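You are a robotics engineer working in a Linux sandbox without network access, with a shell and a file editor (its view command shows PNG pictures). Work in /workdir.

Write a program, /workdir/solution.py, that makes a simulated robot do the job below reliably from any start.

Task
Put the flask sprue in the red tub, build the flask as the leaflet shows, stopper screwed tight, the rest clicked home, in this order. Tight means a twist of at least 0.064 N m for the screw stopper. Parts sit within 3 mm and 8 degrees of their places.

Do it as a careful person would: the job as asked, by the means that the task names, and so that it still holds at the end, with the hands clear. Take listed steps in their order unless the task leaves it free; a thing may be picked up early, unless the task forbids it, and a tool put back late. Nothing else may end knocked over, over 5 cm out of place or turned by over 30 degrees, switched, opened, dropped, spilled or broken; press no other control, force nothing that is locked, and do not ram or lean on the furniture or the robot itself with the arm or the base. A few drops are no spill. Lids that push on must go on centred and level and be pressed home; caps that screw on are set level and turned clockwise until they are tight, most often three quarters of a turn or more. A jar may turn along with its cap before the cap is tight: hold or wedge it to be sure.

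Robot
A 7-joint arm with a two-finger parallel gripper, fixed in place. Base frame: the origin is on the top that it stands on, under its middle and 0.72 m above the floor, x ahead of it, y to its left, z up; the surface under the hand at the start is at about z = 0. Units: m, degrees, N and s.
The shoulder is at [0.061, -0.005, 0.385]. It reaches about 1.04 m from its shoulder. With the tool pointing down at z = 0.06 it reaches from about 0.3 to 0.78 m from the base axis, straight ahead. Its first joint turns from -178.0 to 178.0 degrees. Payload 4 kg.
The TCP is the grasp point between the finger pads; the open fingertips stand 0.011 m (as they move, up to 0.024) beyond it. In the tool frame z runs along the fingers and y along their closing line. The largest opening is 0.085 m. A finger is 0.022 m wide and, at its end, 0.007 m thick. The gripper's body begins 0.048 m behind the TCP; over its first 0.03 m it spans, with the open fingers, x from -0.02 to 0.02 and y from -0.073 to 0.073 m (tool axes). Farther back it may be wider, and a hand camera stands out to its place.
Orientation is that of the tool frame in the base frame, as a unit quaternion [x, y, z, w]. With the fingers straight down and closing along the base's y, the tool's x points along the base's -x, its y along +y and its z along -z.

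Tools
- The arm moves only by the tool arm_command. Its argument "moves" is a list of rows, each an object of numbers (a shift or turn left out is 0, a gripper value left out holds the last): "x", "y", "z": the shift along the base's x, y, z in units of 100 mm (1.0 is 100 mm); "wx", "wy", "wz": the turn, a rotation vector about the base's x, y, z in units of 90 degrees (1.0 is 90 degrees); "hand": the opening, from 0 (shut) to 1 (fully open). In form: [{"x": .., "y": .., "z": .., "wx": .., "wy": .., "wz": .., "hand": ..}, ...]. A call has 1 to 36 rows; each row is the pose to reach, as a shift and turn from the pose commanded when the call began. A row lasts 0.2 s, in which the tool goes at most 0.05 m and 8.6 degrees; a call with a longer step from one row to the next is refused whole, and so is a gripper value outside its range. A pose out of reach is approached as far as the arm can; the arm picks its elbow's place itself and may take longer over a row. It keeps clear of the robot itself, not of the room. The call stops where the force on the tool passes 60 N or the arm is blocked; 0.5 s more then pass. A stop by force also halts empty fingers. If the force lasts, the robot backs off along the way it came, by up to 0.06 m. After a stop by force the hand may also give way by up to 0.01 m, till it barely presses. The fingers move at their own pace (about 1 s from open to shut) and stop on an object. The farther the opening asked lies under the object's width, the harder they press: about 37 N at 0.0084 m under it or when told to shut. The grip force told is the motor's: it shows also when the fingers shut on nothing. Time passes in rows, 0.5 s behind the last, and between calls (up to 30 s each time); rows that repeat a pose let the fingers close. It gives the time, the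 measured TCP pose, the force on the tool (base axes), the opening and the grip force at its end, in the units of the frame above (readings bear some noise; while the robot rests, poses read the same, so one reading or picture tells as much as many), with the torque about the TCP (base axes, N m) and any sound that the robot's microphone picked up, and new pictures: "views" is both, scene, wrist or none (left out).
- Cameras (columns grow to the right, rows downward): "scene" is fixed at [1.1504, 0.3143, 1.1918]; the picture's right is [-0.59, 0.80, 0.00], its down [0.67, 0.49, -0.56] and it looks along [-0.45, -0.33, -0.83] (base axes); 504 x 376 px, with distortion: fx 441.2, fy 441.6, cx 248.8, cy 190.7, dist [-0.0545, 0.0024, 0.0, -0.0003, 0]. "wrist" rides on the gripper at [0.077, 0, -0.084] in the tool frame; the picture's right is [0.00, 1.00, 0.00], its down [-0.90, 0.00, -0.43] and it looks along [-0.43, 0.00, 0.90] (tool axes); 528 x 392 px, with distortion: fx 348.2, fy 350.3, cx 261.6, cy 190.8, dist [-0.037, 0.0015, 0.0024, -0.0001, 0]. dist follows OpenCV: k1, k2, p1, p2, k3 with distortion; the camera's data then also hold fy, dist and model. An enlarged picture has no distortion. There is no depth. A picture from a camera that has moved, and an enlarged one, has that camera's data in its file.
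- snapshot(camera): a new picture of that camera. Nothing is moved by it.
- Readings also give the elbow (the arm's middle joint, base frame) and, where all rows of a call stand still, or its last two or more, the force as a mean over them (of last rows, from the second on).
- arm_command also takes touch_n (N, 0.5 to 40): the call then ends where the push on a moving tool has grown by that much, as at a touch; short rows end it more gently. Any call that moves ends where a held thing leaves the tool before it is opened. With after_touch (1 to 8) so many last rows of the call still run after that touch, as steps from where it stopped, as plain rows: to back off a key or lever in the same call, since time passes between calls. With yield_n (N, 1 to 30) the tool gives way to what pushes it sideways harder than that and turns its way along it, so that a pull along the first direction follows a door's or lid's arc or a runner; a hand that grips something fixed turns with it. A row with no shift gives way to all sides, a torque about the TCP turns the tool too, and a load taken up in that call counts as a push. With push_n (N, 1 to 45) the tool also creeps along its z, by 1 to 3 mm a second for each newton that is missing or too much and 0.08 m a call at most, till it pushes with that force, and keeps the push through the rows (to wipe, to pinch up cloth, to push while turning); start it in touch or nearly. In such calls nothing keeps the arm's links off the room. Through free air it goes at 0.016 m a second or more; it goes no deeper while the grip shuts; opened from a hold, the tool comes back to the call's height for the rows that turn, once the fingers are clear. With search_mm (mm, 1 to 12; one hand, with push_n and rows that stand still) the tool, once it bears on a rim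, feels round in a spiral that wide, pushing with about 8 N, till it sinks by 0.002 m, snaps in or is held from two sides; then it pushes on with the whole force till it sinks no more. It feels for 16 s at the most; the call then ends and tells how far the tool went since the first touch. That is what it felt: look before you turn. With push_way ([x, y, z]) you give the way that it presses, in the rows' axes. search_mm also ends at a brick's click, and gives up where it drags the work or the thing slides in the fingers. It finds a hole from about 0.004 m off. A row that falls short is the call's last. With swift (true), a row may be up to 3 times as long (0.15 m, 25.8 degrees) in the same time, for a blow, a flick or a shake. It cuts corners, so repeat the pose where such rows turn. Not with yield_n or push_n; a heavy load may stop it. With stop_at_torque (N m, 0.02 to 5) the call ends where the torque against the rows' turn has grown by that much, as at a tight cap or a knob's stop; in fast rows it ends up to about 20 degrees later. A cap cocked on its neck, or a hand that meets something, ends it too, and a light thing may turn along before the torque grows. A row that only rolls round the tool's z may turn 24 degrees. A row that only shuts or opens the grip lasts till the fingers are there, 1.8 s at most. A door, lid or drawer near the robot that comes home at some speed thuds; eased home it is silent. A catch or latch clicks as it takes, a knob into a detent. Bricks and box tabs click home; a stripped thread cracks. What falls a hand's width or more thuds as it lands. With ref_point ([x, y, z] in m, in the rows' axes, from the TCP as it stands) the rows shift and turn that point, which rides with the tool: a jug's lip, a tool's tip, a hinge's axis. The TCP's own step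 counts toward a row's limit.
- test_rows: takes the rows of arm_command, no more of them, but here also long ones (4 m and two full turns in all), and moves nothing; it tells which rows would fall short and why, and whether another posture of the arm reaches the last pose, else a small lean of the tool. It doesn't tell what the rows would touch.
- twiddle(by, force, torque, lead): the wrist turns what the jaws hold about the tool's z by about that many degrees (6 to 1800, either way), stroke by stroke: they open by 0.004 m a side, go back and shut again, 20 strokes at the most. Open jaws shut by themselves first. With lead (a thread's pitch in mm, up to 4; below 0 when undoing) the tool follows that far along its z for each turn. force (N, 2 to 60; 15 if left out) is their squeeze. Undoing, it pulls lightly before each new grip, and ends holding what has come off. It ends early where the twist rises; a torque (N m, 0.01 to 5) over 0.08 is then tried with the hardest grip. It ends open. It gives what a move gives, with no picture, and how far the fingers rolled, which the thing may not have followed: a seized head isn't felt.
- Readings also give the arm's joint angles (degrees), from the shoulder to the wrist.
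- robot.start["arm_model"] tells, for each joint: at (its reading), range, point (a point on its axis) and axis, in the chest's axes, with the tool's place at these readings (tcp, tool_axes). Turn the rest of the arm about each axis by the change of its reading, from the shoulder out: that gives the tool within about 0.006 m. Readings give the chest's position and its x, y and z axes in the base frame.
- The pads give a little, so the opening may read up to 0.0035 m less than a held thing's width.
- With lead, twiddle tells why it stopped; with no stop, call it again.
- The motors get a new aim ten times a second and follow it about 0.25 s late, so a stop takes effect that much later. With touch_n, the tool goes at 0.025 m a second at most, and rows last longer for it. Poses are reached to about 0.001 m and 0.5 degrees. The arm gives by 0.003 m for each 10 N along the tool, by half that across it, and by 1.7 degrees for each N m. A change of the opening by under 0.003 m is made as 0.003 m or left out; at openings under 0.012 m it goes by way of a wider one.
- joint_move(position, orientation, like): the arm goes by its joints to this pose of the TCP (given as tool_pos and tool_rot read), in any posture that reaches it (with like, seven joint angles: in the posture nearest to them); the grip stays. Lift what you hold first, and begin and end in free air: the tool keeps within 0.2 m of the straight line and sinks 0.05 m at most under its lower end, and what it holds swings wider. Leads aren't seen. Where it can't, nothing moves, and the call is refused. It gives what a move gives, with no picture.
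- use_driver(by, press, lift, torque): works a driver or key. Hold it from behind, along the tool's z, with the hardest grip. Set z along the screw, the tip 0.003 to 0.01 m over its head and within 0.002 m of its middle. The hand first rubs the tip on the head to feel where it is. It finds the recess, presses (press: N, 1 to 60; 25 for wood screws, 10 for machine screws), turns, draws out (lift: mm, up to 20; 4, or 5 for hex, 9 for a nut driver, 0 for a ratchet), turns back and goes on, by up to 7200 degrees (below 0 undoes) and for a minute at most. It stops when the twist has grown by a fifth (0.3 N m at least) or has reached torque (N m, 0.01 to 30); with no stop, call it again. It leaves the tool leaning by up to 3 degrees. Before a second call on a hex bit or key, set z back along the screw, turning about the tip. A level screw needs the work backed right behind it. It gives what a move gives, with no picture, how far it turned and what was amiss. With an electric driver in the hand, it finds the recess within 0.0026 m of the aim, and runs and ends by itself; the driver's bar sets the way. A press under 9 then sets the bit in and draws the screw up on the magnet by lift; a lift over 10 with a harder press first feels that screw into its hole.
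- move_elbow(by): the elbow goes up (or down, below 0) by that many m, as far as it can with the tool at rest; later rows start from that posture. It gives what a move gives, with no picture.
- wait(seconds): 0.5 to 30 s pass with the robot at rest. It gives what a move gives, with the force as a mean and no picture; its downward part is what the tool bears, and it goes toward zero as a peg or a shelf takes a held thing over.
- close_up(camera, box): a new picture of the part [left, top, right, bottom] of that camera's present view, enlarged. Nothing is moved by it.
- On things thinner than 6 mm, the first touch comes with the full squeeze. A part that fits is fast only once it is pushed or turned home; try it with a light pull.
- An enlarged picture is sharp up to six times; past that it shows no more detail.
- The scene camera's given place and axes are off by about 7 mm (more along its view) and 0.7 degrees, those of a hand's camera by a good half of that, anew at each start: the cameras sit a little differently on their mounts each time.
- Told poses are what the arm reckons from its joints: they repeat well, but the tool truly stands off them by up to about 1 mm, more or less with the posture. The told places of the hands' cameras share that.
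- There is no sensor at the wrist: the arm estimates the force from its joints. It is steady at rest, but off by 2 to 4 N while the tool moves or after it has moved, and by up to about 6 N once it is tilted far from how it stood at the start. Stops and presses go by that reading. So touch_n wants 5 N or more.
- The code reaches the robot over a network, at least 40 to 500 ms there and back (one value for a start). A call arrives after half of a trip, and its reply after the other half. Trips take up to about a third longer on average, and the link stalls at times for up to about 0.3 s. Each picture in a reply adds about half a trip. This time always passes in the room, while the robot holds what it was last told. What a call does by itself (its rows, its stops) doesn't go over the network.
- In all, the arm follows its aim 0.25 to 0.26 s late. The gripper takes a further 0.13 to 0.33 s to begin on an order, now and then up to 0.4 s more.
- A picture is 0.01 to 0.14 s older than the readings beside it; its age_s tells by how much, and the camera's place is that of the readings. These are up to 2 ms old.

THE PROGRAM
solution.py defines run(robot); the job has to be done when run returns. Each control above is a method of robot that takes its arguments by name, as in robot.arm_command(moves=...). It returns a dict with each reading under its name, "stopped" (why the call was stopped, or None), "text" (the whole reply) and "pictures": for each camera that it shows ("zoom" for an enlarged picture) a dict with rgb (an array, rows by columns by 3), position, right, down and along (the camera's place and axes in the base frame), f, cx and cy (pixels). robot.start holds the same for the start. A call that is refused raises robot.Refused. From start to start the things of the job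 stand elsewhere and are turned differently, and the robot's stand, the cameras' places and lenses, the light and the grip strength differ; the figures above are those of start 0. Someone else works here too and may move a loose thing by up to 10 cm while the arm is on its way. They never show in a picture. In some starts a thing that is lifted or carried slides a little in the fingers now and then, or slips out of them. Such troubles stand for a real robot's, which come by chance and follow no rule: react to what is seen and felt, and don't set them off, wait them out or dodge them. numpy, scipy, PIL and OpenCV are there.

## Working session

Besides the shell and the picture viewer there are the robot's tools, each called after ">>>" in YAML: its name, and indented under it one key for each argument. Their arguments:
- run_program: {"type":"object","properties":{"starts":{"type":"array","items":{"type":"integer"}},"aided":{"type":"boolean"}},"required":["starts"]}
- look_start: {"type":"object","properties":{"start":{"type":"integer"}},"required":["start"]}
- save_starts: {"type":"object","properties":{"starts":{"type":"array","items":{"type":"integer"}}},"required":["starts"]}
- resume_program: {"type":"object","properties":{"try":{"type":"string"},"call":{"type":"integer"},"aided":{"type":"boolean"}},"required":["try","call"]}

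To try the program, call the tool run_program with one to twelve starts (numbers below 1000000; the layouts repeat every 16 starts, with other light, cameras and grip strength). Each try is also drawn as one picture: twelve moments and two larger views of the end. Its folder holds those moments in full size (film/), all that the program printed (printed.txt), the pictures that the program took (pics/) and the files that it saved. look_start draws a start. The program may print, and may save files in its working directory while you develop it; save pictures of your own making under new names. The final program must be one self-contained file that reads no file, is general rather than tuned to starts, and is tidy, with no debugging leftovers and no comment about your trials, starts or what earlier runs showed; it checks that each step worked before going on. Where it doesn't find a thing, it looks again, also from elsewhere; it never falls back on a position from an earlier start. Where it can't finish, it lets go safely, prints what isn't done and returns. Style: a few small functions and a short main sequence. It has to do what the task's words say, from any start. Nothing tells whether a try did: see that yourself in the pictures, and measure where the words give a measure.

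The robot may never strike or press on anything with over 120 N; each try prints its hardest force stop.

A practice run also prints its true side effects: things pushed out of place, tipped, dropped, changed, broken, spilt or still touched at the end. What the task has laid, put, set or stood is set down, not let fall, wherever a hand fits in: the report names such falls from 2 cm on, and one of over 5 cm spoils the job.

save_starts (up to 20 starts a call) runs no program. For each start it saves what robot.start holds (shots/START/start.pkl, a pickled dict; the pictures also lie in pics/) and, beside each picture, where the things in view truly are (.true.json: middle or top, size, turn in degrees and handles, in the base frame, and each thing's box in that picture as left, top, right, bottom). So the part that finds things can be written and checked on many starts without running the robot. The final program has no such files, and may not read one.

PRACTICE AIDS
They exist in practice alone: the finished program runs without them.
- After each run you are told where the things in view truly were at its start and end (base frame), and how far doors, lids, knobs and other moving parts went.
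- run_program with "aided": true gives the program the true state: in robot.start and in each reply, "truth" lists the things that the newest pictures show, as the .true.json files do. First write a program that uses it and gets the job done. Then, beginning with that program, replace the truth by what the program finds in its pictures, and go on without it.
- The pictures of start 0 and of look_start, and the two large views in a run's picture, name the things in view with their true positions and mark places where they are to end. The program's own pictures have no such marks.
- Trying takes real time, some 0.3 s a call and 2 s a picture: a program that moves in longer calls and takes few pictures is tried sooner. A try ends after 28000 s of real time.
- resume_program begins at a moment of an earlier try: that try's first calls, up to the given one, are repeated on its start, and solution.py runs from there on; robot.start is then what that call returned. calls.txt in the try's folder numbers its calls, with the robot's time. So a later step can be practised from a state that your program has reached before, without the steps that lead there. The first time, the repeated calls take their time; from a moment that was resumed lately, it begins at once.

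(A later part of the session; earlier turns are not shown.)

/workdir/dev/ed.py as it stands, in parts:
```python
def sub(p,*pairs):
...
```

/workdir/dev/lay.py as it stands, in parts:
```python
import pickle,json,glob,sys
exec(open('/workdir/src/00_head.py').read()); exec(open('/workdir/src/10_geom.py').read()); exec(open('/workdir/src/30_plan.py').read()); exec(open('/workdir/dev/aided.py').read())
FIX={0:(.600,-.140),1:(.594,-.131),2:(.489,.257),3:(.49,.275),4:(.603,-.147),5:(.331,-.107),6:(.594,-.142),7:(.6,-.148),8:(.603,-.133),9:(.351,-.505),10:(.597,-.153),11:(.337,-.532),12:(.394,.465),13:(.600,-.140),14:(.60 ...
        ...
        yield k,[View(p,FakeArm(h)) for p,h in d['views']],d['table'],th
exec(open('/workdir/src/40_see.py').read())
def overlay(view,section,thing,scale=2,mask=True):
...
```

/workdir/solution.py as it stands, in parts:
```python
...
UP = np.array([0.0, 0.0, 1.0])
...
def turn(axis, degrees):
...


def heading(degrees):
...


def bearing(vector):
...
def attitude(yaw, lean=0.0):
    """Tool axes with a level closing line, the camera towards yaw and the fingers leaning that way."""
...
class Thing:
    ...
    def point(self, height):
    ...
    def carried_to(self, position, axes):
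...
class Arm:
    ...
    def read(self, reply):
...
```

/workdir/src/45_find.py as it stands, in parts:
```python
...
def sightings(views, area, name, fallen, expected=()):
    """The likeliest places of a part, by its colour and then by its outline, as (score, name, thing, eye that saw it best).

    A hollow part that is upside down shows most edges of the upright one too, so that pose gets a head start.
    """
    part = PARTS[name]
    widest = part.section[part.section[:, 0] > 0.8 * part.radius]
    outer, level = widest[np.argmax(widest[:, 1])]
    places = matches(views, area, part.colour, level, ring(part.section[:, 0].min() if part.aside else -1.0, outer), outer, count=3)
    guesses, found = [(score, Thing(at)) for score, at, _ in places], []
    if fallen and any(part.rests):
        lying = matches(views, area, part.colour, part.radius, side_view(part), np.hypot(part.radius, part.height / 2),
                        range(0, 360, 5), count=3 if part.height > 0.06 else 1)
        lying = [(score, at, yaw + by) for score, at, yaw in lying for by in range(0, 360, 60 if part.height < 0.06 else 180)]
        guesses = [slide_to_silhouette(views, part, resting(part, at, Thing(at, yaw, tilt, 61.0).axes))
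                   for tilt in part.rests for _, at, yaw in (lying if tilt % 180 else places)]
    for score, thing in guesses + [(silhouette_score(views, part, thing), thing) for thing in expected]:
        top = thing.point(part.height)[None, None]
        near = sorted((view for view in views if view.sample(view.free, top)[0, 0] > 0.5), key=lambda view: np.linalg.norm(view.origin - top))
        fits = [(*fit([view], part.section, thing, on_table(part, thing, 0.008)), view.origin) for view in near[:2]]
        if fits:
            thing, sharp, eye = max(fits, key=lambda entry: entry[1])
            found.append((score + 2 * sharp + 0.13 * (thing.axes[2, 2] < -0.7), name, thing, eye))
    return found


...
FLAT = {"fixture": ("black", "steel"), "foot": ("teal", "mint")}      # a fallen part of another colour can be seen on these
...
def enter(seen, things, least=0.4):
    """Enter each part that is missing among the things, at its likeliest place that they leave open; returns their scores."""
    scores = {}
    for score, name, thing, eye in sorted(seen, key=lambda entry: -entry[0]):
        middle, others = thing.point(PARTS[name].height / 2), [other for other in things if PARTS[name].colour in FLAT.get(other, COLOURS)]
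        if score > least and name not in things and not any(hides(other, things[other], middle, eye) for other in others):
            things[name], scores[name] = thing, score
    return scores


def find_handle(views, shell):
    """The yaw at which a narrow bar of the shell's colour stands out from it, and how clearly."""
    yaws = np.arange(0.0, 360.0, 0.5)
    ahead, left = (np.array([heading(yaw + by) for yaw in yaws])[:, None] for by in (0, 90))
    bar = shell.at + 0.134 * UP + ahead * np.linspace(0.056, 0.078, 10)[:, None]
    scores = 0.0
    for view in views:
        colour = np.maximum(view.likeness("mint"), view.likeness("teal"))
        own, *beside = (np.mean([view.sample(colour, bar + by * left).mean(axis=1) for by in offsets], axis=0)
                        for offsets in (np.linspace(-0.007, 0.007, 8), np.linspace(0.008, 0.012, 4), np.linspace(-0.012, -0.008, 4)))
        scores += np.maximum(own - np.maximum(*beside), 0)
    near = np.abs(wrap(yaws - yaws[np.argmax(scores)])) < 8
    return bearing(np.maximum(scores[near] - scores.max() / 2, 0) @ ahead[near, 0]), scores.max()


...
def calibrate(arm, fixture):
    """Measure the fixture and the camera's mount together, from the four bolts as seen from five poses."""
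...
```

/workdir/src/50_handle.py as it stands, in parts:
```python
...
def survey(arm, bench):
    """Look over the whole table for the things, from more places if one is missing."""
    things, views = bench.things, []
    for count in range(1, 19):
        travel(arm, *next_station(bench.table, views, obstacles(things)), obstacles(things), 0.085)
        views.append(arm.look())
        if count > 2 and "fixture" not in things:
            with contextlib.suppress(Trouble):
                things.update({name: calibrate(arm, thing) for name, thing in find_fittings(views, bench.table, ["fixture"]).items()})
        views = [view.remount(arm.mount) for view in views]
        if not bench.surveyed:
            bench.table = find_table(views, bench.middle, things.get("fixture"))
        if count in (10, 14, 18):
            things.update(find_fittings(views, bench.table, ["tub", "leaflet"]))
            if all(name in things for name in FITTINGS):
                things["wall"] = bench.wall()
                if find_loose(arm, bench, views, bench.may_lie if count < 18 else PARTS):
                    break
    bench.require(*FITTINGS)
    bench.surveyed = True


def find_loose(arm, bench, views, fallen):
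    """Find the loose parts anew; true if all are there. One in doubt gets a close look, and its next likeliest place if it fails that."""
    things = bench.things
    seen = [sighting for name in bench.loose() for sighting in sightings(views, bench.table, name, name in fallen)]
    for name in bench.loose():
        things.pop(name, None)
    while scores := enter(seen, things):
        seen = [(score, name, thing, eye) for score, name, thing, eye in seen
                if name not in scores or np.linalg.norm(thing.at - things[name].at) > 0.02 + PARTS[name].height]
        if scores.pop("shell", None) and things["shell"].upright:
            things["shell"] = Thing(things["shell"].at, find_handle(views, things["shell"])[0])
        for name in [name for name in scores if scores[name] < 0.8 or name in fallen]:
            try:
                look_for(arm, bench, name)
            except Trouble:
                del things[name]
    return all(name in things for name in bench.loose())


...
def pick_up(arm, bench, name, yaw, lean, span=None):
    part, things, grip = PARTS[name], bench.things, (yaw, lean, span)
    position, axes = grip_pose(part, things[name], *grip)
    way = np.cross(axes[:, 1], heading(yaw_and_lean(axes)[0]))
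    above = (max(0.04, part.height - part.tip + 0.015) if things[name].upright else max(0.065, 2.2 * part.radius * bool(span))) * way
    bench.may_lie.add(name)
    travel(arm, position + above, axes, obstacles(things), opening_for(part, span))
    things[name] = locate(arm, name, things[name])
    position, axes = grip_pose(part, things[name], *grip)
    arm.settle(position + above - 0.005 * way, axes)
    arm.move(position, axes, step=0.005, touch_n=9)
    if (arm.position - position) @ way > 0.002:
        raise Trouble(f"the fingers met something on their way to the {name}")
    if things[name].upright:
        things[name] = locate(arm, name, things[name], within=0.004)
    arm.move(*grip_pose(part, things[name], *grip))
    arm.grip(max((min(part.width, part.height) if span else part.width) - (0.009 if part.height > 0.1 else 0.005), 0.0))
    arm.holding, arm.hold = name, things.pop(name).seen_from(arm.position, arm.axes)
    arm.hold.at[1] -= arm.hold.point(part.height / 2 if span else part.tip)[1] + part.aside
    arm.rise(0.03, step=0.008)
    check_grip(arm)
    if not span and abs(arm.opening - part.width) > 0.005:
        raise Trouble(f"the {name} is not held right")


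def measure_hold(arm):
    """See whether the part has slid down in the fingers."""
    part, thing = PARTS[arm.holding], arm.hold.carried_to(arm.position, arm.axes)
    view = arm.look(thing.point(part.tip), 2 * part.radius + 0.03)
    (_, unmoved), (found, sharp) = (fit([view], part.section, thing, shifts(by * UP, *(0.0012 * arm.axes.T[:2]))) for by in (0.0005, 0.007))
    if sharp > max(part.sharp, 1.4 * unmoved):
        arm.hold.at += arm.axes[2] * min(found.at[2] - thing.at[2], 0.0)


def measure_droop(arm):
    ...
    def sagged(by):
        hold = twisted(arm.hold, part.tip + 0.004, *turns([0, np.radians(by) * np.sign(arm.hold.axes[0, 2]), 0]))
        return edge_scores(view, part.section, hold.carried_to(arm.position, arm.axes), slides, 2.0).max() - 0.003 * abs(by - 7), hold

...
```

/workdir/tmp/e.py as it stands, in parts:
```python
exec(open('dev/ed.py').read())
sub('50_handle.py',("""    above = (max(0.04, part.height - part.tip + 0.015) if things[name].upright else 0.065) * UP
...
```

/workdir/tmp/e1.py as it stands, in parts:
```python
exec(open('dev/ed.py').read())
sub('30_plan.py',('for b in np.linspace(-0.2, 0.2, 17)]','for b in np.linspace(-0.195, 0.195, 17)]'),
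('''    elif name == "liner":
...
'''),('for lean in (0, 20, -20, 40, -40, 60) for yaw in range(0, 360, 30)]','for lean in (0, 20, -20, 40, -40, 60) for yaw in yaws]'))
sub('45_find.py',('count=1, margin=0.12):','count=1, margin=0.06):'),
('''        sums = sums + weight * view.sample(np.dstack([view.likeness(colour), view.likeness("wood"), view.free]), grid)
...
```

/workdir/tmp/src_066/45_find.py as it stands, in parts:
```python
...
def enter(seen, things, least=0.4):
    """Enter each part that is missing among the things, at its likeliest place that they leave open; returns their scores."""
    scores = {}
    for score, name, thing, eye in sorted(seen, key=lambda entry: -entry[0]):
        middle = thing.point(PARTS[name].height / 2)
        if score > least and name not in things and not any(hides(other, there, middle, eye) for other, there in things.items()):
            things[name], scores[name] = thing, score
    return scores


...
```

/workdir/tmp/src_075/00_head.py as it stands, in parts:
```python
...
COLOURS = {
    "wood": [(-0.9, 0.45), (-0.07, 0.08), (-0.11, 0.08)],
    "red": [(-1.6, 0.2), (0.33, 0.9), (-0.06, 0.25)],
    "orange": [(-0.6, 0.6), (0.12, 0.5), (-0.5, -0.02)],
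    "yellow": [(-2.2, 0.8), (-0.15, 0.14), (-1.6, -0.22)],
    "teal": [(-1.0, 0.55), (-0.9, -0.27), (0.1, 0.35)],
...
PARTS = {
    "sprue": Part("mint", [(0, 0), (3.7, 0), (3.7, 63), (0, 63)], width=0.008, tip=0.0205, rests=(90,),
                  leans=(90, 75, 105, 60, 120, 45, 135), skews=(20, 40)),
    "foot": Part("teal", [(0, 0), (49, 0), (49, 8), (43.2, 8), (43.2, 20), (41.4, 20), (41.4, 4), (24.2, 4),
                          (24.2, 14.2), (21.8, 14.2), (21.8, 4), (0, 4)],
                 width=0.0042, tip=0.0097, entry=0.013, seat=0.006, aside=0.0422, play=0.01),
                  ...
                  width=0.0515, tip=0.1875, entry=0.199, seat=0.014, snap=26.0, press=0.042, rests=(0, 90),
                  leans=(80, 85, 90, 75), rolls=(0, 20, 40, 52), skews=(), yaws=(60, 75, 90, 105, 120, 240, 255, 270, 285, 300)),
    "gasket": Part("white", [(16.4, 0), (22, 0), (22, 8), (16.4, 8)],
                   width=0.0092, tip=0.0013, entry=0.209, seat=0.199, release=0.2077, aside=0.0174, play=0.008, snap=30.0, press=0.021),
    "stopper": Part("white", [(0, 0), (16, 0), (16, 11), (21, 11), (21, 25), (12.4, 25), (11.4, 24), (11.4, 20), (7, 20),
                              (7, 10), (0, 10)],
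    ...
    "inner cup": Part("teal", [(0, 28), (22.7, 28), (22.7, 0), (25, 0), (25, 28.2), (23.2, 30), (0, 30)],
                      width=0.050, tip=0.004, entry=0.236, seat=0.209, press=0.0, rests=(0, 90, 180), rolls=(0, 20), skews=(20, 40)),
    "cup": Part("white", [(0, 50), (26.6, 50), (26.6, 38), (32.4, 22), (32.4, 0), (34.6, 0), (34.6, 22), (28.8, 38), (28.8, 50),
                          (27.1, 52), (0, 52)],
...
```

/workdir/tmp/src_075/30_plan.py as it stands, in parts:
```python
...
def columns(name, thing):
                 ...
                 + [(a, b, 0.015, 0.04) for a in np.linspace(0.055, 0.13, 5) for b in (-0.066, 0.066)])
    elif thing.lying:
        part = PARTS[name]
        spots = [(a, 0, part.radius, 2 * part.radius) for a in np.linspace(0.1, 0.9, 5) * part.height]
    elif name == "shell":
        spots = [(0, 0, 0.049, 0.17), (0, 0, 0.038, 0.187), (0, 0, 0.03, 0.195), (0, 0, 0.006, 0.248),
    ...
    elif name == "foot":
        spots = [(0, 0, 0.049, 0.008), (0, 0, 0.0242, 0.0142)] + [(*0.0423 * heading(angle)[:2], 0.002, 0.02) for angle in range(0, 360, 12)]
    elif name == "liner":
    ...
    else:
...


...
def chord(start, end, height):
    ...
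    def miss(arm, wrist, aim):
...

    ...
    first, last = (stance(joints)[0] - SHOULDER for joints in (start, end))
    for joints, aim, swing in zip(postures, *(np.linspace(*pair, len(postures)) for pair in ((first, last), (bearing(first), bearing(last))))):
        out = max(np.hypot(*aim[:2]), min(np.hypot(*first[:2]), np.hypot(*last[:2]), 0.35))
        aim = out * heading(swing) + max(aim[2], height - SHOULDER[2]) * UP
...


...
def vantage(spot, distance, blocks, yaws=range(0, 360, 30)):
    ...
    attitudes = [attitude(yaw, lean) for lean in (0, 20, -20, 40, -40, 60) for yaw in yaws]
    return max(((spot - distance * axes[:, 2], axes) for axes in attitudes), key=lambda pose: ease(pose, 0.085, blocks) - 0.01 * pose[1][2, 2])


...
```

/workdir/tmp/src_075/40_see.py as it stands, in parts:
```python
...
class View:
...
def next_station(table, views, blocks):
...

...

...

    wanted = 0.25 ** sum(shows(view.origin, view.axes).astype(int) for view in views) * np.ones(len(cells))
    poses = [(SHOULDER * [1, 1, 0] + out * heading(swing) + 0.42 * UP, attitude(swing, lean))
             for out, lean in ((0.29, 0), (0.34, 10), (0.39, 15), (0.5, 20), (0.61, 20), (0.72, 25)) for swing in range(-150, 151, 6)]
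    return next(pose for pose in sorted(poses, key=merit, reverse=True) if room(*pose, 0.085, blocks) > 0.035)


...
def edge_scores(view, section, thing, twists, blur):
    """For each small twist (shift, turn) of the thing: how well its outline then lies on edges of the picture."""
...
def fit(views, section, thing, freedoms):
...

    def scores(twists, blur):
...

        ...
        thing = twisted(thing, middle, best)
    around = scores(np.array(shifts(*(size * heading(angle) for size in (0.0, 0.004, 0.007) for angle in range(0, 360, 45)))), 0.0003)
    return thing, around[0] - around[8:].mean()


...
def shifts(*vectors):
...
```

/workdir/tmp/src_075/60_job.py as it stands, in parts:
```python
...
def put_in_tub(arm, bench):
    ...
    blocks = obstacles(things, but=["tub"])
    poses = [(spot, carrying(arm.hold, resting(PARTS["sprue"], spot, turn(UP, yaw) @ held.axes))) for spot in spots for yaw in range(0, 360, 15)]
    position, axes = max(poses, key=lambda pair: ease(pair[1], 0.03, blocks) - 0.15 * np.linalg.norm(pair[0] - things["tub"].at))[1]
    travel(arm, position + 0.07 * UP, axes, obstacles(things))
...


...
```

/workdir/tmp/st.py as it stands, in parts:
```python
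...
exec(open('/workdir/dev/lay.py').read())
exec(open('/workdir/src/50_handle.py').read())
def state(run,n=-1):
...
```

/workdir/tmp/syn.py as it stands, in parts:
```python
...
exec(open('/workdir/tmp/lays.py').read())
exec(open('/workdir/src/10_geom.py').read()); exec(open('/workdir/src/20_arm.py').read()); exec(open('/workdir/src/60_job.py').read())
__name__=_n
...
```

```bash
cd /workdir; cp solution.py tmp/before.py; python - <<'E'
exec(open('dev/ed.py').read())
sub('00_head.py',
("leans=(80, 85, 90, 75), rolls=(0, 20, 40, 52), skews=(), yaws=(60,","leans=(80, 85, 90, 75), rolls=(0, 20, 40, 52), skews=(),\n                  yaws=(60,"),
("aside=0.0174, play=0.008, snap=30.0, press=0.021),","aside=0.0174, play=0.008,\n                   snap=30.0, press=0.021),"),
("press=0.0, rests=(0, 90, 180), rolls=(0, 20), skews=(20, 40)),","press=0.0, rests=(0, 90, 180),\n                      rolls=(0, 20), skews=(20, 40)),"))
sub('30_plan.py',
("spots = [(0, 0, 0.049, 0.008), (0, 0, 0.0242, 0.0142)] + [(*0.0423 * heading(angle)[:2], 0.002, 0.02) for angle in range(0, 360, 12)]",
 "spots = ([(0, 0, 0.049, 0.008), (0, 0, 0.0242, 0.0142)]\n                 + [(*0.0423 * heading(angle)[:2], 0.002, 0.02) for angle in range(0, 360, 12)])"),
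("    for joints, aim, swing in zip(postures, *(np.linspace(*pair, len(postures)) for pair in ((first, last), (bearing(first), bearing(last))))):",
 "    for joints, aim, swing in zip(postures, *(np.linspace(*pair, len(postures))\n                                              for pair in ((first, last), (bearing(first), bearing(last))))):"),
("for axes in attitudes), key=lambda pose:","for axes in attitudes),\n               key=lambda pose:"))
sub('40_see.py',
("attitude(swing, lean))\n             for out, lean in ((0.29, 0), (0.34, 10), (0.39, 15), (0.5, 20), (0.61, 20), (0.72, 25)) for swing","attitude(swing, lean))\n             for out, lean in ((0.29, 0), (0.34, 10), (0.39, 15), (0.5, 20), (0.61, 20), (0.72, 25))\n             for swing"),
("np.array(shifts(*(size * heading(angle) for size in (0.0, 0.004, 0.007) for angle in range(0, 360, 45)))), 0.0003)","np.array(shifts(*(size * heading(angle)\n                                      for size in (0.0, 0.004, 0.007) for angle in range(0, 360, 45)))), 0.0003)"))
sub('45_find.py',
("[0, 0] > 0.5), key=lambda view:","[0, 0] > 0.5),\n                      key=lambda view:"),
("        middle, others = thing.point(PARTS[name].height / 2), [other for other in things if PARTS[name].colour in FLAT.get(other, COLOURS)]\n",
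 "        middle = thing.point(PARTS[name].height / 2)\n        others = [other for other in things if PARTS[name].colour in FLAT.get(other, COLOURS)]\n"),
("                        for offsets in (np.linspace(-0.007, 0.007, 8), np.linspace(0.008, 0.012, 4), np.linspace(-0.012, -0.008, 4)))",
 "                        for offsets in (np.linspace(-0.007, 0.007, 8), np.linspace(0.008, 0.012, 4),\n                                        np.linspace(-0.012, -0.008, 4)))"))
sub('50_handle.py',
("things.update({name: calibrate(arm, thing) for name, thing in","things.update({name: calibrate(arm, thing)\n                               for name, thing in"),
("\"\"\"Find the loose parts anew; true if all are there. One in doubt gets a close look, and its next likeliest place if it fails that.\"\"\"",
 "\"\"\"Find the loose parts anew; true if all are there.\n\n    One in doubt gets a close look, and its next likeliest place if it fails that.\n    \"\"\""),
("if things[name].upright else max(0.065, 2.2 * part.radius * bool(span))) * way","if things[name].upright\n             else max(0.065, 2.2 * part.radius * bool(span))) * way"),
("(0.0012 * arm.axes.T[:2]))) for by in (0.0005, 0.007))","(0.0012 * arm.axes.T[:2])))\n                                    for by in (0.0005, 0.007))"),
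("        return edge_scores(view, part.section, hold.carried_to(arm.position, arm.axes), slides, 2.0).max() - 0.003 * abs(by - 7), hold",
 "        scores = edge_scores(view, part.section, hold.carried_to(arm.position, arm.axes), slides, 2.0)\n        return scores.max() - 0.003 * abs(by - 7), hold"))
sub('60_job.py',
("turn(UP, yaw) @ held.axes))) for spot in spots for yaw","turn(UP, yaw) @ held.axes)))\n             for spot in spots for yaw"))
E
./build.sh; python - <<'E'
import ast,difflib
a,b=(ast.unparse(ast.parse(open(f).read())).split('\n') for f in('/workdir/tmp/before.py','/workdir/solution.py'))
print('\n'.join(l[:170] for l in difflib.unified_diff(a,b,n=0,lineterm='')))
E
awk 'length>132 {print FILENAME":"FNR": "length}' src/*.py; wc -l solution.py; OMP_NUM_THREADS=1 python tmp/syn.py 1,2,5,7; rm -rf tmp/src_075; cp -r src tmp/src_077; cp solution.py tmp/solution_077.py
```

```text
--- 
+++ 
@@ -696 +696,2 @@
-        middle, others = (thing.point(PARTS[name].height / 2), [other for other in things if PARTS[name].colour in FLAT.get(other, COLOURS)])
+        middle = thing.point(PARTS[name].height / 2)
+        others = [other for other in things if PARTS[name].colour in FLAT.get(other, COLOURS)]
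@@ -810 +811,4 @@
-    """Find the loose parts anew; true if all are there. One in doubt gets a close look, and its next likeliest place if it fails that."""
+    """Find the loose parts anew; true if all are there.
+
+    One in doubt gets a close look, and its next likeliest place if it fails that.
+    """
@@ -912 +916,2 @@
-        return (edge_scores(view, part.section, hold.carried_to(arm.position, arm.axes), slides, 2.0).max() - 0.003 * abs(by - 7), hold)
+        scores = edge_scores(view, part.section, hold.carried_to(arm.position, arm.axes), slides, 2.0)
+        return (scores.max() - 0.003 * abs(by - 7), hold)
1554 solution.py
1 3 ok 6 >shell>collar>strainer>button []
2 12 ok 6 >foot>cushion>liner>collar>strainer>cup []
4 bad 0 staged 6.2
```

```bash
cd /workdir && cmp solution.py tmp/solution_077.py && wc -l solution.py && python3 -c "import ast;ast.parse(open('solution.py').read());print('ok')"
```

```text
1554 solution.py
ok
```

>>> run_program:
  starts: [230,231,232,233,234,235,236,237,238,239,240,241]
  aided: false

```text
start 230: the program ran to its end; ended at 1442 s after 770 calls; force stops 0; side effects: none; picture: runs/077_start230/film.png
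truly, at the start (base frame, m): flask sprue middle [0.415, -0.195, 0.216], turned 153.0 degrees; red tub top [0.221, -0.203, 0.004], turned -159.0 degrees; flask foot middle [0.795, 0.014, 0.01], turned -160.0 degrees; liner cushion middle [0.743, -0.242, 0.01], turned -44.0 degrees; steel liner middle [0.754, -0.136, 0.085], turned 143.0 degrees; rubber collar middle [0.982, -0.031, 0.005], turned -163.0 degrees; tea strainer middle [0.998, -0.171, 0.019], turned -11.0 degrees; stopper spring middle [0.555, -0.231, 0.01], turned -26.0 degrees; inner cup middle [0.44, 0.005, 0.015], turned 80.0 degrees; small flask shell middle [0.4, -0.187, 0.098], turned 153.0 degrees; neck gasket middle [0.556, 0.017, 0.004], turned -48.0 degrees; screw stopper middle [0.304, -0.042, 0.013], turned 43.0 degrees; pouring button middle [0.496, -0.056, 0.008], turned 176.0 degrees; flask cup middle [0.207, -0.056, 0.026], turned -8.0 degrees; red tub middle [0.221, -0.203, 0.023], turned -159.0 degrees
truly, at the end (base frame, m): flask sprue middle [0.221, -0.204, 0.036], turned 122.0 degrees; red tub top [0.221, -0.203, 0.004], turned -159.0 degrees; flask foot middle [0.6, -0.141, 0.016], turned -71.0 degrees; small flask shell middle [0.583, -0.14, 0.112], turned 179.0 degrees; flask cup middle [0.6, -0.14, 0.22], turned -84.0 degrees; leaflet middle [0.65, -0.406, 0.133], turned -175.0 degrees

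start 231: the program ran to its end; ended at 1591 s after 866 calls; force stops 0; side effects: none; picture: runs/077_start231/film.png
truly, at the start (base frame, m): flask sprue middle [0.364, -0.095, 0.048], turned -152.0 degrees; flask foot middle [0.777, 0.014, 0.01], turned -40.0 degrees; liner cushion middle [0.566, 0.047, 0.01], turned 14.0 degrees; steel liner middle [0.82, -0.117, 0.085], turned -8.0 degrees; rubber collar middle [0.988, -0.089, 0.005], turned -29.0 degrees; tea strainer middle [0.895, 0.029, 0.019], turned -36.0 degrees; stopper spring middle [0.572, -0.01, 0.01], turned 64.0 degrees; inner cup middle [0.464, 0.074, 0.015], turned 106.0 degrees; small flask shell middle [0.406, -0.207, 0.04], turned -152.0 degrees; neck gasket middle [0.719, -0.221, 0.004], turned 163.0 degrees; screw stopper middle [0.492, -0.031, 0.013], turned 161.0 degrees; pouring button middle [0.426, -0.015, 0.008], turned 140.0 degrees; flask cup middle [0.237, -0.039, 0.026], turned -95.0 degrees
truly, at the end (base frame, m): flask sprue middle [0.205, -0.21, 0.036], turned -57.0 degrees; red tub top [0.207, -0.211, 0.004], turned -172.0 degrees; flask foot middle [0.601, -0.14, 0.016], turned 38.0 degrees; small flask shell middle [0.583, -0.14, 0.112], turned 178.0 degrees; flask cup middle [0.601, -0.141, 0.22], turned -66.0 degrees; leaflet middle [0.636, -0.403, 0.133], turned -179.0 degrees

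start 232: the program ran to its end; ended at 1716 s after 874 calls; force stops 0; side effects: none; picture: runs/077_start232/film.png
truly, at the start (base frame, m): flask sprue middle [0.372, -0.015, 0.048], turned 173.0 degrees; red tub top [0.21, -0.207, 0.004], turned 170.0 degrees; flask foot middle [0.675, 0.005, 0.01], turned -110.0 degrees; liner cushion middle [0.919, 0.032, 0.01], turned 76.0 degrees; steel liner middle [0.824, -0.24, 0.085], turned 97.0 degrees; rubber collar middle [0.716, -0.149, 0.005], turned 172.0 degrees; tea strainer middle [0.871, -0.069, 0.019], turned -48.0 degrees; stopper spring middle [0.524, -0.246, 0.01], turned 150.0 degrees; inner cup middle [0.465, 0.045, 0.015], turned -166.0 degrees; small flask shell middle [0.342, -0.131, 0.04], turned 173.0 degrees; neck gasket middle [0.325, 0.021, 0.004], turned 134.0 degrees; screw stopper middle [0.492, -0.143, 0.013], turned 103.0 degrees; pouring button middle [0.576, 0.012, 0.008], turned -115.0 degrees; flask cup middle [0.213, 0.018, 0.026], turned -19.0 degrees; leaflet middle [0.469, -0.402, 0.133], turned 175.0 degrees; red tub middle [0.21, -0.207, 0.023], turned 170.0 degrees
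truly, at the end (base frame, m): flask sprue middle [0.21, -0.205, 0.036], turned -30.0 degrees; red tub top [0.21, -0.207, 0.004], turned 170.0 degrees; flask foot middle [0.601, -0.14, 0.016], turned -139.0 degrees; small flask shell middle [0.583, -0.14, 0.112], turned 180.0 degrees; flask cup middle [0.601, -0.14, 0.22], turned -21.0 degrees; leaflet middle [0.469, -0.402, 0.133], turned 175.0 degrees

start 233: the program ran to its end; ended at 519 s after 310 calls; force stops 0; side effects: none; picture: runs/077_start233/film.png
truly, at the start (base frame, m): flask sprue middle [0.267, -0.417, 0.048], turned 77.0 degrees; red tub top [0.014, -0.283, 0.004], turned -149.0 degrees; flask foot middle [0.559, -0.534, 0.01], turned 159.0 degrees; liner cushion middle [0.631, -0.686, 0.01], turned -135.0 degrees; steel liner middle [0.371, -0.676, 0.085], turned -137.0 degrees; rubber collar middle [0.454, -0.738, 0.005], turned -61.0 degrees; tea strainer middle [0.411, -0.439, 0.019], turned 94.0 degrees; stopper spring middle [0.353, -0.401, 0.01], turned 93.0 degrees; inner cup middle [0.418, -0.576, 0.015], turned 86.0 degrees; small flask shell middle [0.155, -0.374, 0.04], turned 77.0 degrees; neck gasket middle [0.263, -0.396, 0.004], turned -37.0 degrees; screw stopper middle [0.242, -0.613, 0.013], turned 10.0 degrees; pouring button middle [0.349, -0.271, 0.008], turned 108.0 degrees; flask cup middle [0.236, -0.232, 0.026], turned -67.0 degrees; leaflet middle [0.109, -0.694, 0.133], turned 136.0 degrees; red tub middle [0.014, -0.283, 0.023], turned -149.0 degrees
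truly, at the end (base frame, m): flask sprue middle [0.014, -0.282, 0.036], turned -92.0 degrees; red tub top [0.014, -0.283, 0.004], turned -149.0 degrees; flask foot middle [0.326, -0.523, 0.016], turned 159.0 degrees; liner cushion middle [0.487, -0.511, 0.01], turned 135.0 degrees; steel liner middle [0.371, -0.676, 0.085], turned -137.0 degrees; rubber collar middle [0.454, -0.738, 0.005], turned -61.0 degrees; tea strainer middle [0.411, -0.439, 0.019], turned 94.0 degrees; stopper spring middle [0.353, -0.401, 0.01], turned 93.0 degrees; inner cup middle [0.418, -0.576, 0.015], turned 86.0 degrees; small flask shell middle [0.202, -0.569, 0.04], turned 46.0 degrees; neck gasket middle [0.263, -0.396, 0.004], turned -37.0 degrees; screw stopper middle [0.273, -0.69, 0.013], turned -175.0 degrees; pouring button middle [0.349, -0.271, 0.008], turned 108.0 degrees; flask cup middle [0.236, -0.232, 0.026], turned -67.0 degrees
Not finished: there is no free way for the arm. Not built in: cushion, liner, collar, strainer, shell, gasket, stopper, spring, button, inner cup, cup.

start 234: the program ran to its end; ended at 1353 s after 782 calls; force stops 0; side effects: none; picture: runs/077_start234/film.png
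truly, at the start (base frame, m): flask sprue middle [0.407, -0.303, 0.048], turned 4.0 degrees; flask foot middle [0.727, -0.02, 0.01], turned -180.0 degrees; liner cushion middle [0.915, 0.039, 0.01], turned 62.0 degrees; steel liner middle [0.88, -0.06, 0.085], turned 128.0 degrees; rubber collar middle [0.858, -0.185, 0.005], turned -46.0 degrees; tea strainer middle [0.739, -0.234, 0.019], turned 109.0 degrees; stopper spring middle [0.551, 0.065, 0.01], turned 125.0 degrees; inner cup middle [0.35, -0.026, 0.015], turned -180.0 degrees; small flask shell middle [0.414, -0.183, 0.04], turned 4.0 degrees; neck gasket middle [0.509, -0.224, 0.004], turned 7.0 degrees; screw stopper middle [0.538, -0.021, 0.013], turned 114.0 degrees; pouring button middle [0.32, 0.063, 0.008], turned 114.0 degrees; flask cup middle [0.227, -0.024, 0.026], turned -44.0 degrees; leaflet middle [0.673, -0.38, 0.133], turned 179.0 degrees
truly, at the end (base frame, m): flask sprue middle [0.191, -0.205, 0.036], turned -61.0 degrees; red tub top [0.193, -0.206, 0.004], turned 178.0 degrees; flask foot middle [0.601, -0.14, 0.016], turned -177.0 degrees; small flask shell middle [0.583, -0.14, 0.112], turned 180.0 degrees; flask cup middle [0.601, -0.14, 0.219], turned -13.0 degrees; leaflet middle [0.673, -0.38, 0.133], turned 179.0 degrees

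start 235: the program ran to its end; ended at 1435 s after 822 calls; force stops 0; side effects: none; picture: runs/077_start235/film.png
truly, at the start (base frame, m): flask sprue middle [0.159, -0.425, 0.216], turned 114.0 degrees; red tub top [0.054, -0.229, 0.004], turned 149.0 degrees; flask foot middle [0.546, -0.505, 0.01], turned -62.0 degrees; liner cushion middle [0.277, -0.454, 0.01], turned -21.0 degrees; steel liner middle [0.678, -0.594, 0.085], turned -150.0 degrees; rubber collar middle [0.446, -0.637, 0.005], turned -5.0 degrees; tea strainer middle [0.553, -0.703, 0.019], turned -129.0 degrees; stopper spring middle [0.412, -0.398, 0.01], turned -150.0 degrees; inner cup middle [0.414, -0.482, 0.015], turned -59.0 degrees; small flask shell middle [0.151, -0.409, 0.098], turned 114.0 degrees; neck gasket middle [0.347, -0.375, 0.004], turned 51.0 degrees; screw stopper middle [0.234, -0.596, 0.013], turned -97.0 degrees; pouring button middle [0.37, -0.316, 0.008], turned -95.0 degrees; flask cup middle [0.274, -0.259, 0.026], turned -85.0 degrees; leaflet middle [0.055, -0.629, 0.133], turned 137.0 degrees
truly, at the end (base frame, m): flask foot middle [0.326, -0.524, 0.016], turned -13.0 degrees; small flask shell middle [0.313, -0.511, 0.112], turned 135.0 degrees; flask cup middle [0.326, -0.524, 0.22], turned -101.0 degrees; leaflet middle [0.055, -0.629, 0.133], turned 137.0 degrees

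start 236: the program ran to its end; ended at 1590 s after 926 calls; force stops 0; side effects: none; picture: runs/077_start236/film.png
truly, at the start (base frame, m): flask sprue middle [0.322, 0.45, 0.048], turned 151.0 degrees; flask foot middle [0.281, 0.606, 0.01], turned -128.0 degrees; liner cushion middle [0.494, 0.514, 0.01], turned -51.0 degrees; steel liner middle [0.455, 0.632, 0.085], turned 34.0 degrees; rubber collar middle [0.495, 0.77, 0.005], turned -33.0 degrees; tea strainer middle [0.538, 0.565, 0.019], turned -99.0 degrees; stopper spring middle [0.315, 0.522, 0.01], turned -107.0 degrees; inner cup middle [0.176, 0.437, 0.015], turned -130.0 degrees; small flask shell middle [0.251, 0.354, 0.04], turned 151.0 degrees; neck gasket middle [0.407, 0.364, 0.004], turned -76.0 degrees; screw stopper middle [0.241, 0.491, 0.013], turned -64.0 degrees; pouring button middle [0.1, 0.476, 0.008], turned 39.0 degrees; flask cup middle [0.037, 0.343, 0.026], turned -155.0 degrees; red tub middle [0.126, 0.234, 0.023], turned 139.0 degrees
truly, at the end (base frame, m): flask sprue middle [0.14, 0.249, 0.036], turned 59.0 degrees; red tub top [0.126, 0.234, 0.004], turned 139.0 degrees; flask foot middle [0.382, 0.468, 0.016], turned -143.0 degrees; small flask shell middle [0.369, 0.455, 0.112], turned -136.0 degrees; flask cup middle [0.382, 0.468, 0.22], turned 175.0 degrees; leaflet middle [0.582, 0.311, 0.133], turned -130.0 degrees

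start 237: the program ran to its end; ended at 1460 s after 779 calls; force stops 0; side effects: none; picture: runs/077_start237/film.png
truly, at the start (base frame, m): flask sprue middle [0.402, -0.177, 0.216], turned 165.0 degrees; red tub top [0.231, -0.195, 0.004], turned 180.0 degrees; flask foot middle [0.594, 0.056, 0.01], turned 74.0 degrees; liner cushion middle [0.466, -0.024, 0.01], turned 95.0 degrees; steel liner middle [0.905, -0.34, 0.085], turned 174.0 degrees; rubber collar middle [0.771, -0.139, 0.005], turned -66.0 degrees; tea strainer middle [0.943, -0.014, 0.019], turned 125.0 degrees; stopper spring middle [0.172, -0.03, 0.01], turned 23.0 degrees; inner cup middle [0.303, 0.047, 0.015], turned -159.0 degrees; small flask shell middle [0.385, -0.173, 0.098], turned 165.0 degrees; neck gasket middle [0.524, -0.219, 0.004], turned 52.0 degrees; screw stopper middle [0.691, -0.058, 0.013], turned -33.0 degrees; pouring button middle [0.545, -0.057, 0.008], turned -121.0 degrees; flask cup middle [0.362, -0.041, 0.026], turned -175.0 degrees
truly, at the end (base frame, m): flask sprue middle [0.231, -0.194, 0.036], turned 137.0 degrees; red tub top [0.231, -0.195, 0.004], turned 180.0 degrees; flask foot middle [0.601, -0.14, 0.016], turned 58.0 degrees; small flask shell middle [0.583, -0.14, 0.112], turned -180.0 degrees; flask cup middle [0.601, -0.139, 0.22], turned 171.0 degrees; leaflet middle [0.588, -0.375, 0.133], turned -178.0 degrees

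start 238: the program ran to its end; ended at 2076 s after 948 calls; force stops 0; side effects: none; picture: runs/077_start238/film.png
truly, at the start (base frame, m): flask sprue middle [0.391, 0.331, 0.048], turned -175.0 degrees; red tub top [0.225, 0.253, 0.004], turned 176.0 degrees; flask foot middle [0.735, 0.391, 0.01], turned -123.0 degrees; liner cushion middle [0.557, 0.354, 0.01], turned 143.0 degrees; steel liner middle [0.892, 0.376, 0.085], turned 126.0 degrees; rubber collar middle [0.683, 0.159, 0.005], turned 163.0 degrees; tea strainer middle [0.704, 0.269, 0.019], turned -112.0 degrees; stopper spring middle [0.711, 0.485, 0.01], turned -89.0 degrees; inner cup middle [0.321, 0.394, 0.015], turned -62.0 degrees; small flask shell middle [0.386, 0.211, 0.04], turned -175.0 degrees; neck gasket middle [0.422, 0.37, 0.004], turned 159.0 degrees; screw stopper middle [0.608, 0.447, 0.013], turned 52.0 degrees; pouring button middle [0.368, 0.458, 0.008], turned 91.0 degrees; flask cup middle [0.193, 0.423, 0.026], turned 81.0 degrees; red tub middle [0.225, 0.253, 0.023], turned 176.0 degrees; leaflet middle [0.595, -0.005, 0.133], turned -179.0 degrees
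truly, at the end (base frame, m): flask sprue middle [0.224, 0.252, 0.036], turned 57.0 degrees; red tub top [0.225, 0.253, 0.004], turned 176.0 degrees; flask foot middle [0.6, 0.259, 0.016], turned -111.0 degrees; small flask shell middle [0.583, 0.259, 0.112], turned -180.0 degrees; flask cup middle [0.601, 0.259, 0.22], turned 39.0 degrees; leaflet middle [0.595, -0.005, 0.133], turned -179.0 degrees

start 239: the program ran to its end; ended at 1514 s after 840 calls; force stops 0; side effects: none; picture: runs/077_start239/film.png
truly, at the start (base frame, m): red tub top [0.206, -0.231, 0.004], turned -176.0 degrees; flask foot middle [0.769, -0.037, 0.01], turned -8.0 degrees; liner cushion middle [0.455, -0.011, 0.01], turned 106.0 degrees; steel liner middle [0.739, -0.179, 0.085], turned -113.0 degrees; rubber collar middle [0.896, -0.012, 0.005], turned 172.0 degrees; tea strainer middle [0.894, 0.06, 0.019], turned 157.0 degrees; stopper spring middle [0.611, 0.052, 0.01], turned -97.0 degrees; inner cup middle [0.438, 0.072, 0.015], turned 29.0 degrees; small flask shell middle [0.404, -0.185, 0.04], turned -119.0 degrees; neck gasket middle [0.575, -0.25, 0.004], turned -72.0 degrees; screw stopper middle [0.609, -0.013, 0.013], turned -62.0 degrees; pouring button middle [0.348, 0.019, 0.008], turned -138.0 degrees; flask cup middle [0.233, -0.037, 0.026], turned 177.0 degrees; leaflet middle [0.65, -0.409, 0.133], turned 177.0 degrees; red tub middle [0.206, -0.231, 0.023], turned -176.0 degrees
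truly, at the end (base frame, m): flask sprue middle [0.204, -0.229, 0.036], turned 120.0 degrees; red tub top [0.206, -0.231, 0.004], turned -176.0 degrees; flask foot middle [0.6, -0.141, 0.016], turned -55.0 degrees; small flask shell middle [0.583, -0.141, 0.112], turned -180.0 degrees; flask cup middle [0.6, -0.141, 0.22], turned 175.0 degrees; leaflet middle [0.65, -0.409, 0.133], turned 177.0 degrees

start 240: the program ran to its end; ended at 1237 s after 756 calls; force stops 0; side effects: none; picture: runs/077_start240/film.png
truly, at the start (base frame, m): flask sprue middle [0.507, -0.244, 0.048], turned 65.0 degrees; red tub top [0.209, -0.212, 0.004], turned -75.0 degrees; flask foot middle [0.717, 0.037, 0.01], turned -177.0 degrees; liner cushion middle [0.833, -0.027, 0.01], turned -122.0 degrees; steel liner middle [0.784, -0.129, 0.085], turned -139.0 degrees; rubber collar middle [0.932, -0.174, 0.005], turned -71.0 degrees; tea strainer middle [0.947, -0.012, 0.019], turned 34.0 degrees; stopper spring middle [0.376, 0.076, 0.01], turned 92.0 degrees; inner cup middle [0.527, -0.236, 0.015], turned 42.0 degrees; small flask shell middle [0.406, -0.18, 0.04], turned 65.0 degrees; neck gasket middle [0.431, 0.073, 0.004], turned -121.0 degrees; screw stopper middle [0.622, -0.044, 0.013], turned -175.0 degrees; pouring button middle [0.506, -0.024, 0.008], turned 57.0 degrees; flask cup middle [0.389, -0.042, 0.026], turned -74.0 degrees; leaflet middle [0.634, -0.417, 0.133], turned 178.0 degrees; red tub middle [0.209, -0.212, 0.023], turned -75.0 degrees
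truly, at the end (base frame, m): flask sprue middle [0.209, -0.213, 0.036], turned -61.0 degrees; red tub top [0.209, -0.212, 0.004], turned -75.0 degrees; flask foot middle [0.601, -0.141, 0.016], turned 166.0 degrees; tea strainer middle [0.601, -0.141, 0.18], turned -9.0 degrees; stopper spring middle [0.376, 0.076, 0.01], turned 92.0 degrees; small flask shell middle [0.583, -0.14, 0.112], turned 179.0 degrees; neck gasket middle [0.601, -0.141, 0.203], turned -151.0 degrees; screw stopper middle [0.545, 0.021, 0.013], turned 79.0 degrees; pouring button middle [0.506, -0.024, 0.008], turned 57.0 degrees; flask cup middle [0.389, -0.042, 0.026], turned -74.0 degrees
Not finished: the hand cannot get at the stopper. Not built in: stopper, spring, button, inner cup, cup.

start 241: the program ran to its end; ended at 1911 s after 946 calls; force stops 0; side effects: none; picture: runs/077_start241/film.png
truly, at the start (base frame, m): flask sprue middle [0.347, -0.108, 0.048], turned -145.0 degrees; flask foot middle [0.903, -0.003, 0.01], turned -88.0 degrees; liner cushion middle [0.761, -0.003, 0.01], turned -1.0 degrees; steel liner middle [0.74, -0.213, 0.085], turned -107.0 degrees; rubber collar middle [0.893, -0.219, 0.005], turned -14.0 degrees; tea strainer middle [0.564, 0.059, 0.019], turned -19.0 degrees; stopper spring middle [0.62, -0.008, 0.01], turned -136.0 degrees; inner cup middle [0.62, -0.245, 0.015], turned 115.0 degrees; small flask shell middle [0.403, -0.213, 0.04], turned -145.0 degrees; neck gasket middle [0.551, -0.034, 0.004], turned -22.0 degrees; screw stopper middle [0.496, 0.063, 0.013], turned 20.0 degrees; pouring button middle [0.42, -0.006, 0.008], turned -74.0 degrees; flask cup middle [0.342, 0.0, 0.026], turned -84.0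 degrees; leaflet middle [0.537, -0.4, 0.133], turned 177.0 degrees; red tub middle [0.229, -0.268, 0.023], turned -154.0 degrees
truly, at the end (base frame, m): flask sprue middle [0.228, -0.267, 0.036], turned -77.0 degrees; red tub top [0.229, -0.268, 0.004], turned -154.0 degrees; flask foot middle [0.6, -0.141, 0.016], turned -85.0 degrees; small flask shell middle [0.582, -0.142, 0.112], turned -178.0 degrees; flask cup middle [0.6, -0.141, 0.22], turned -97.0 degrees; leaflet middle [0.537, -0.4, 0.133], turned 177.0 degrees
```

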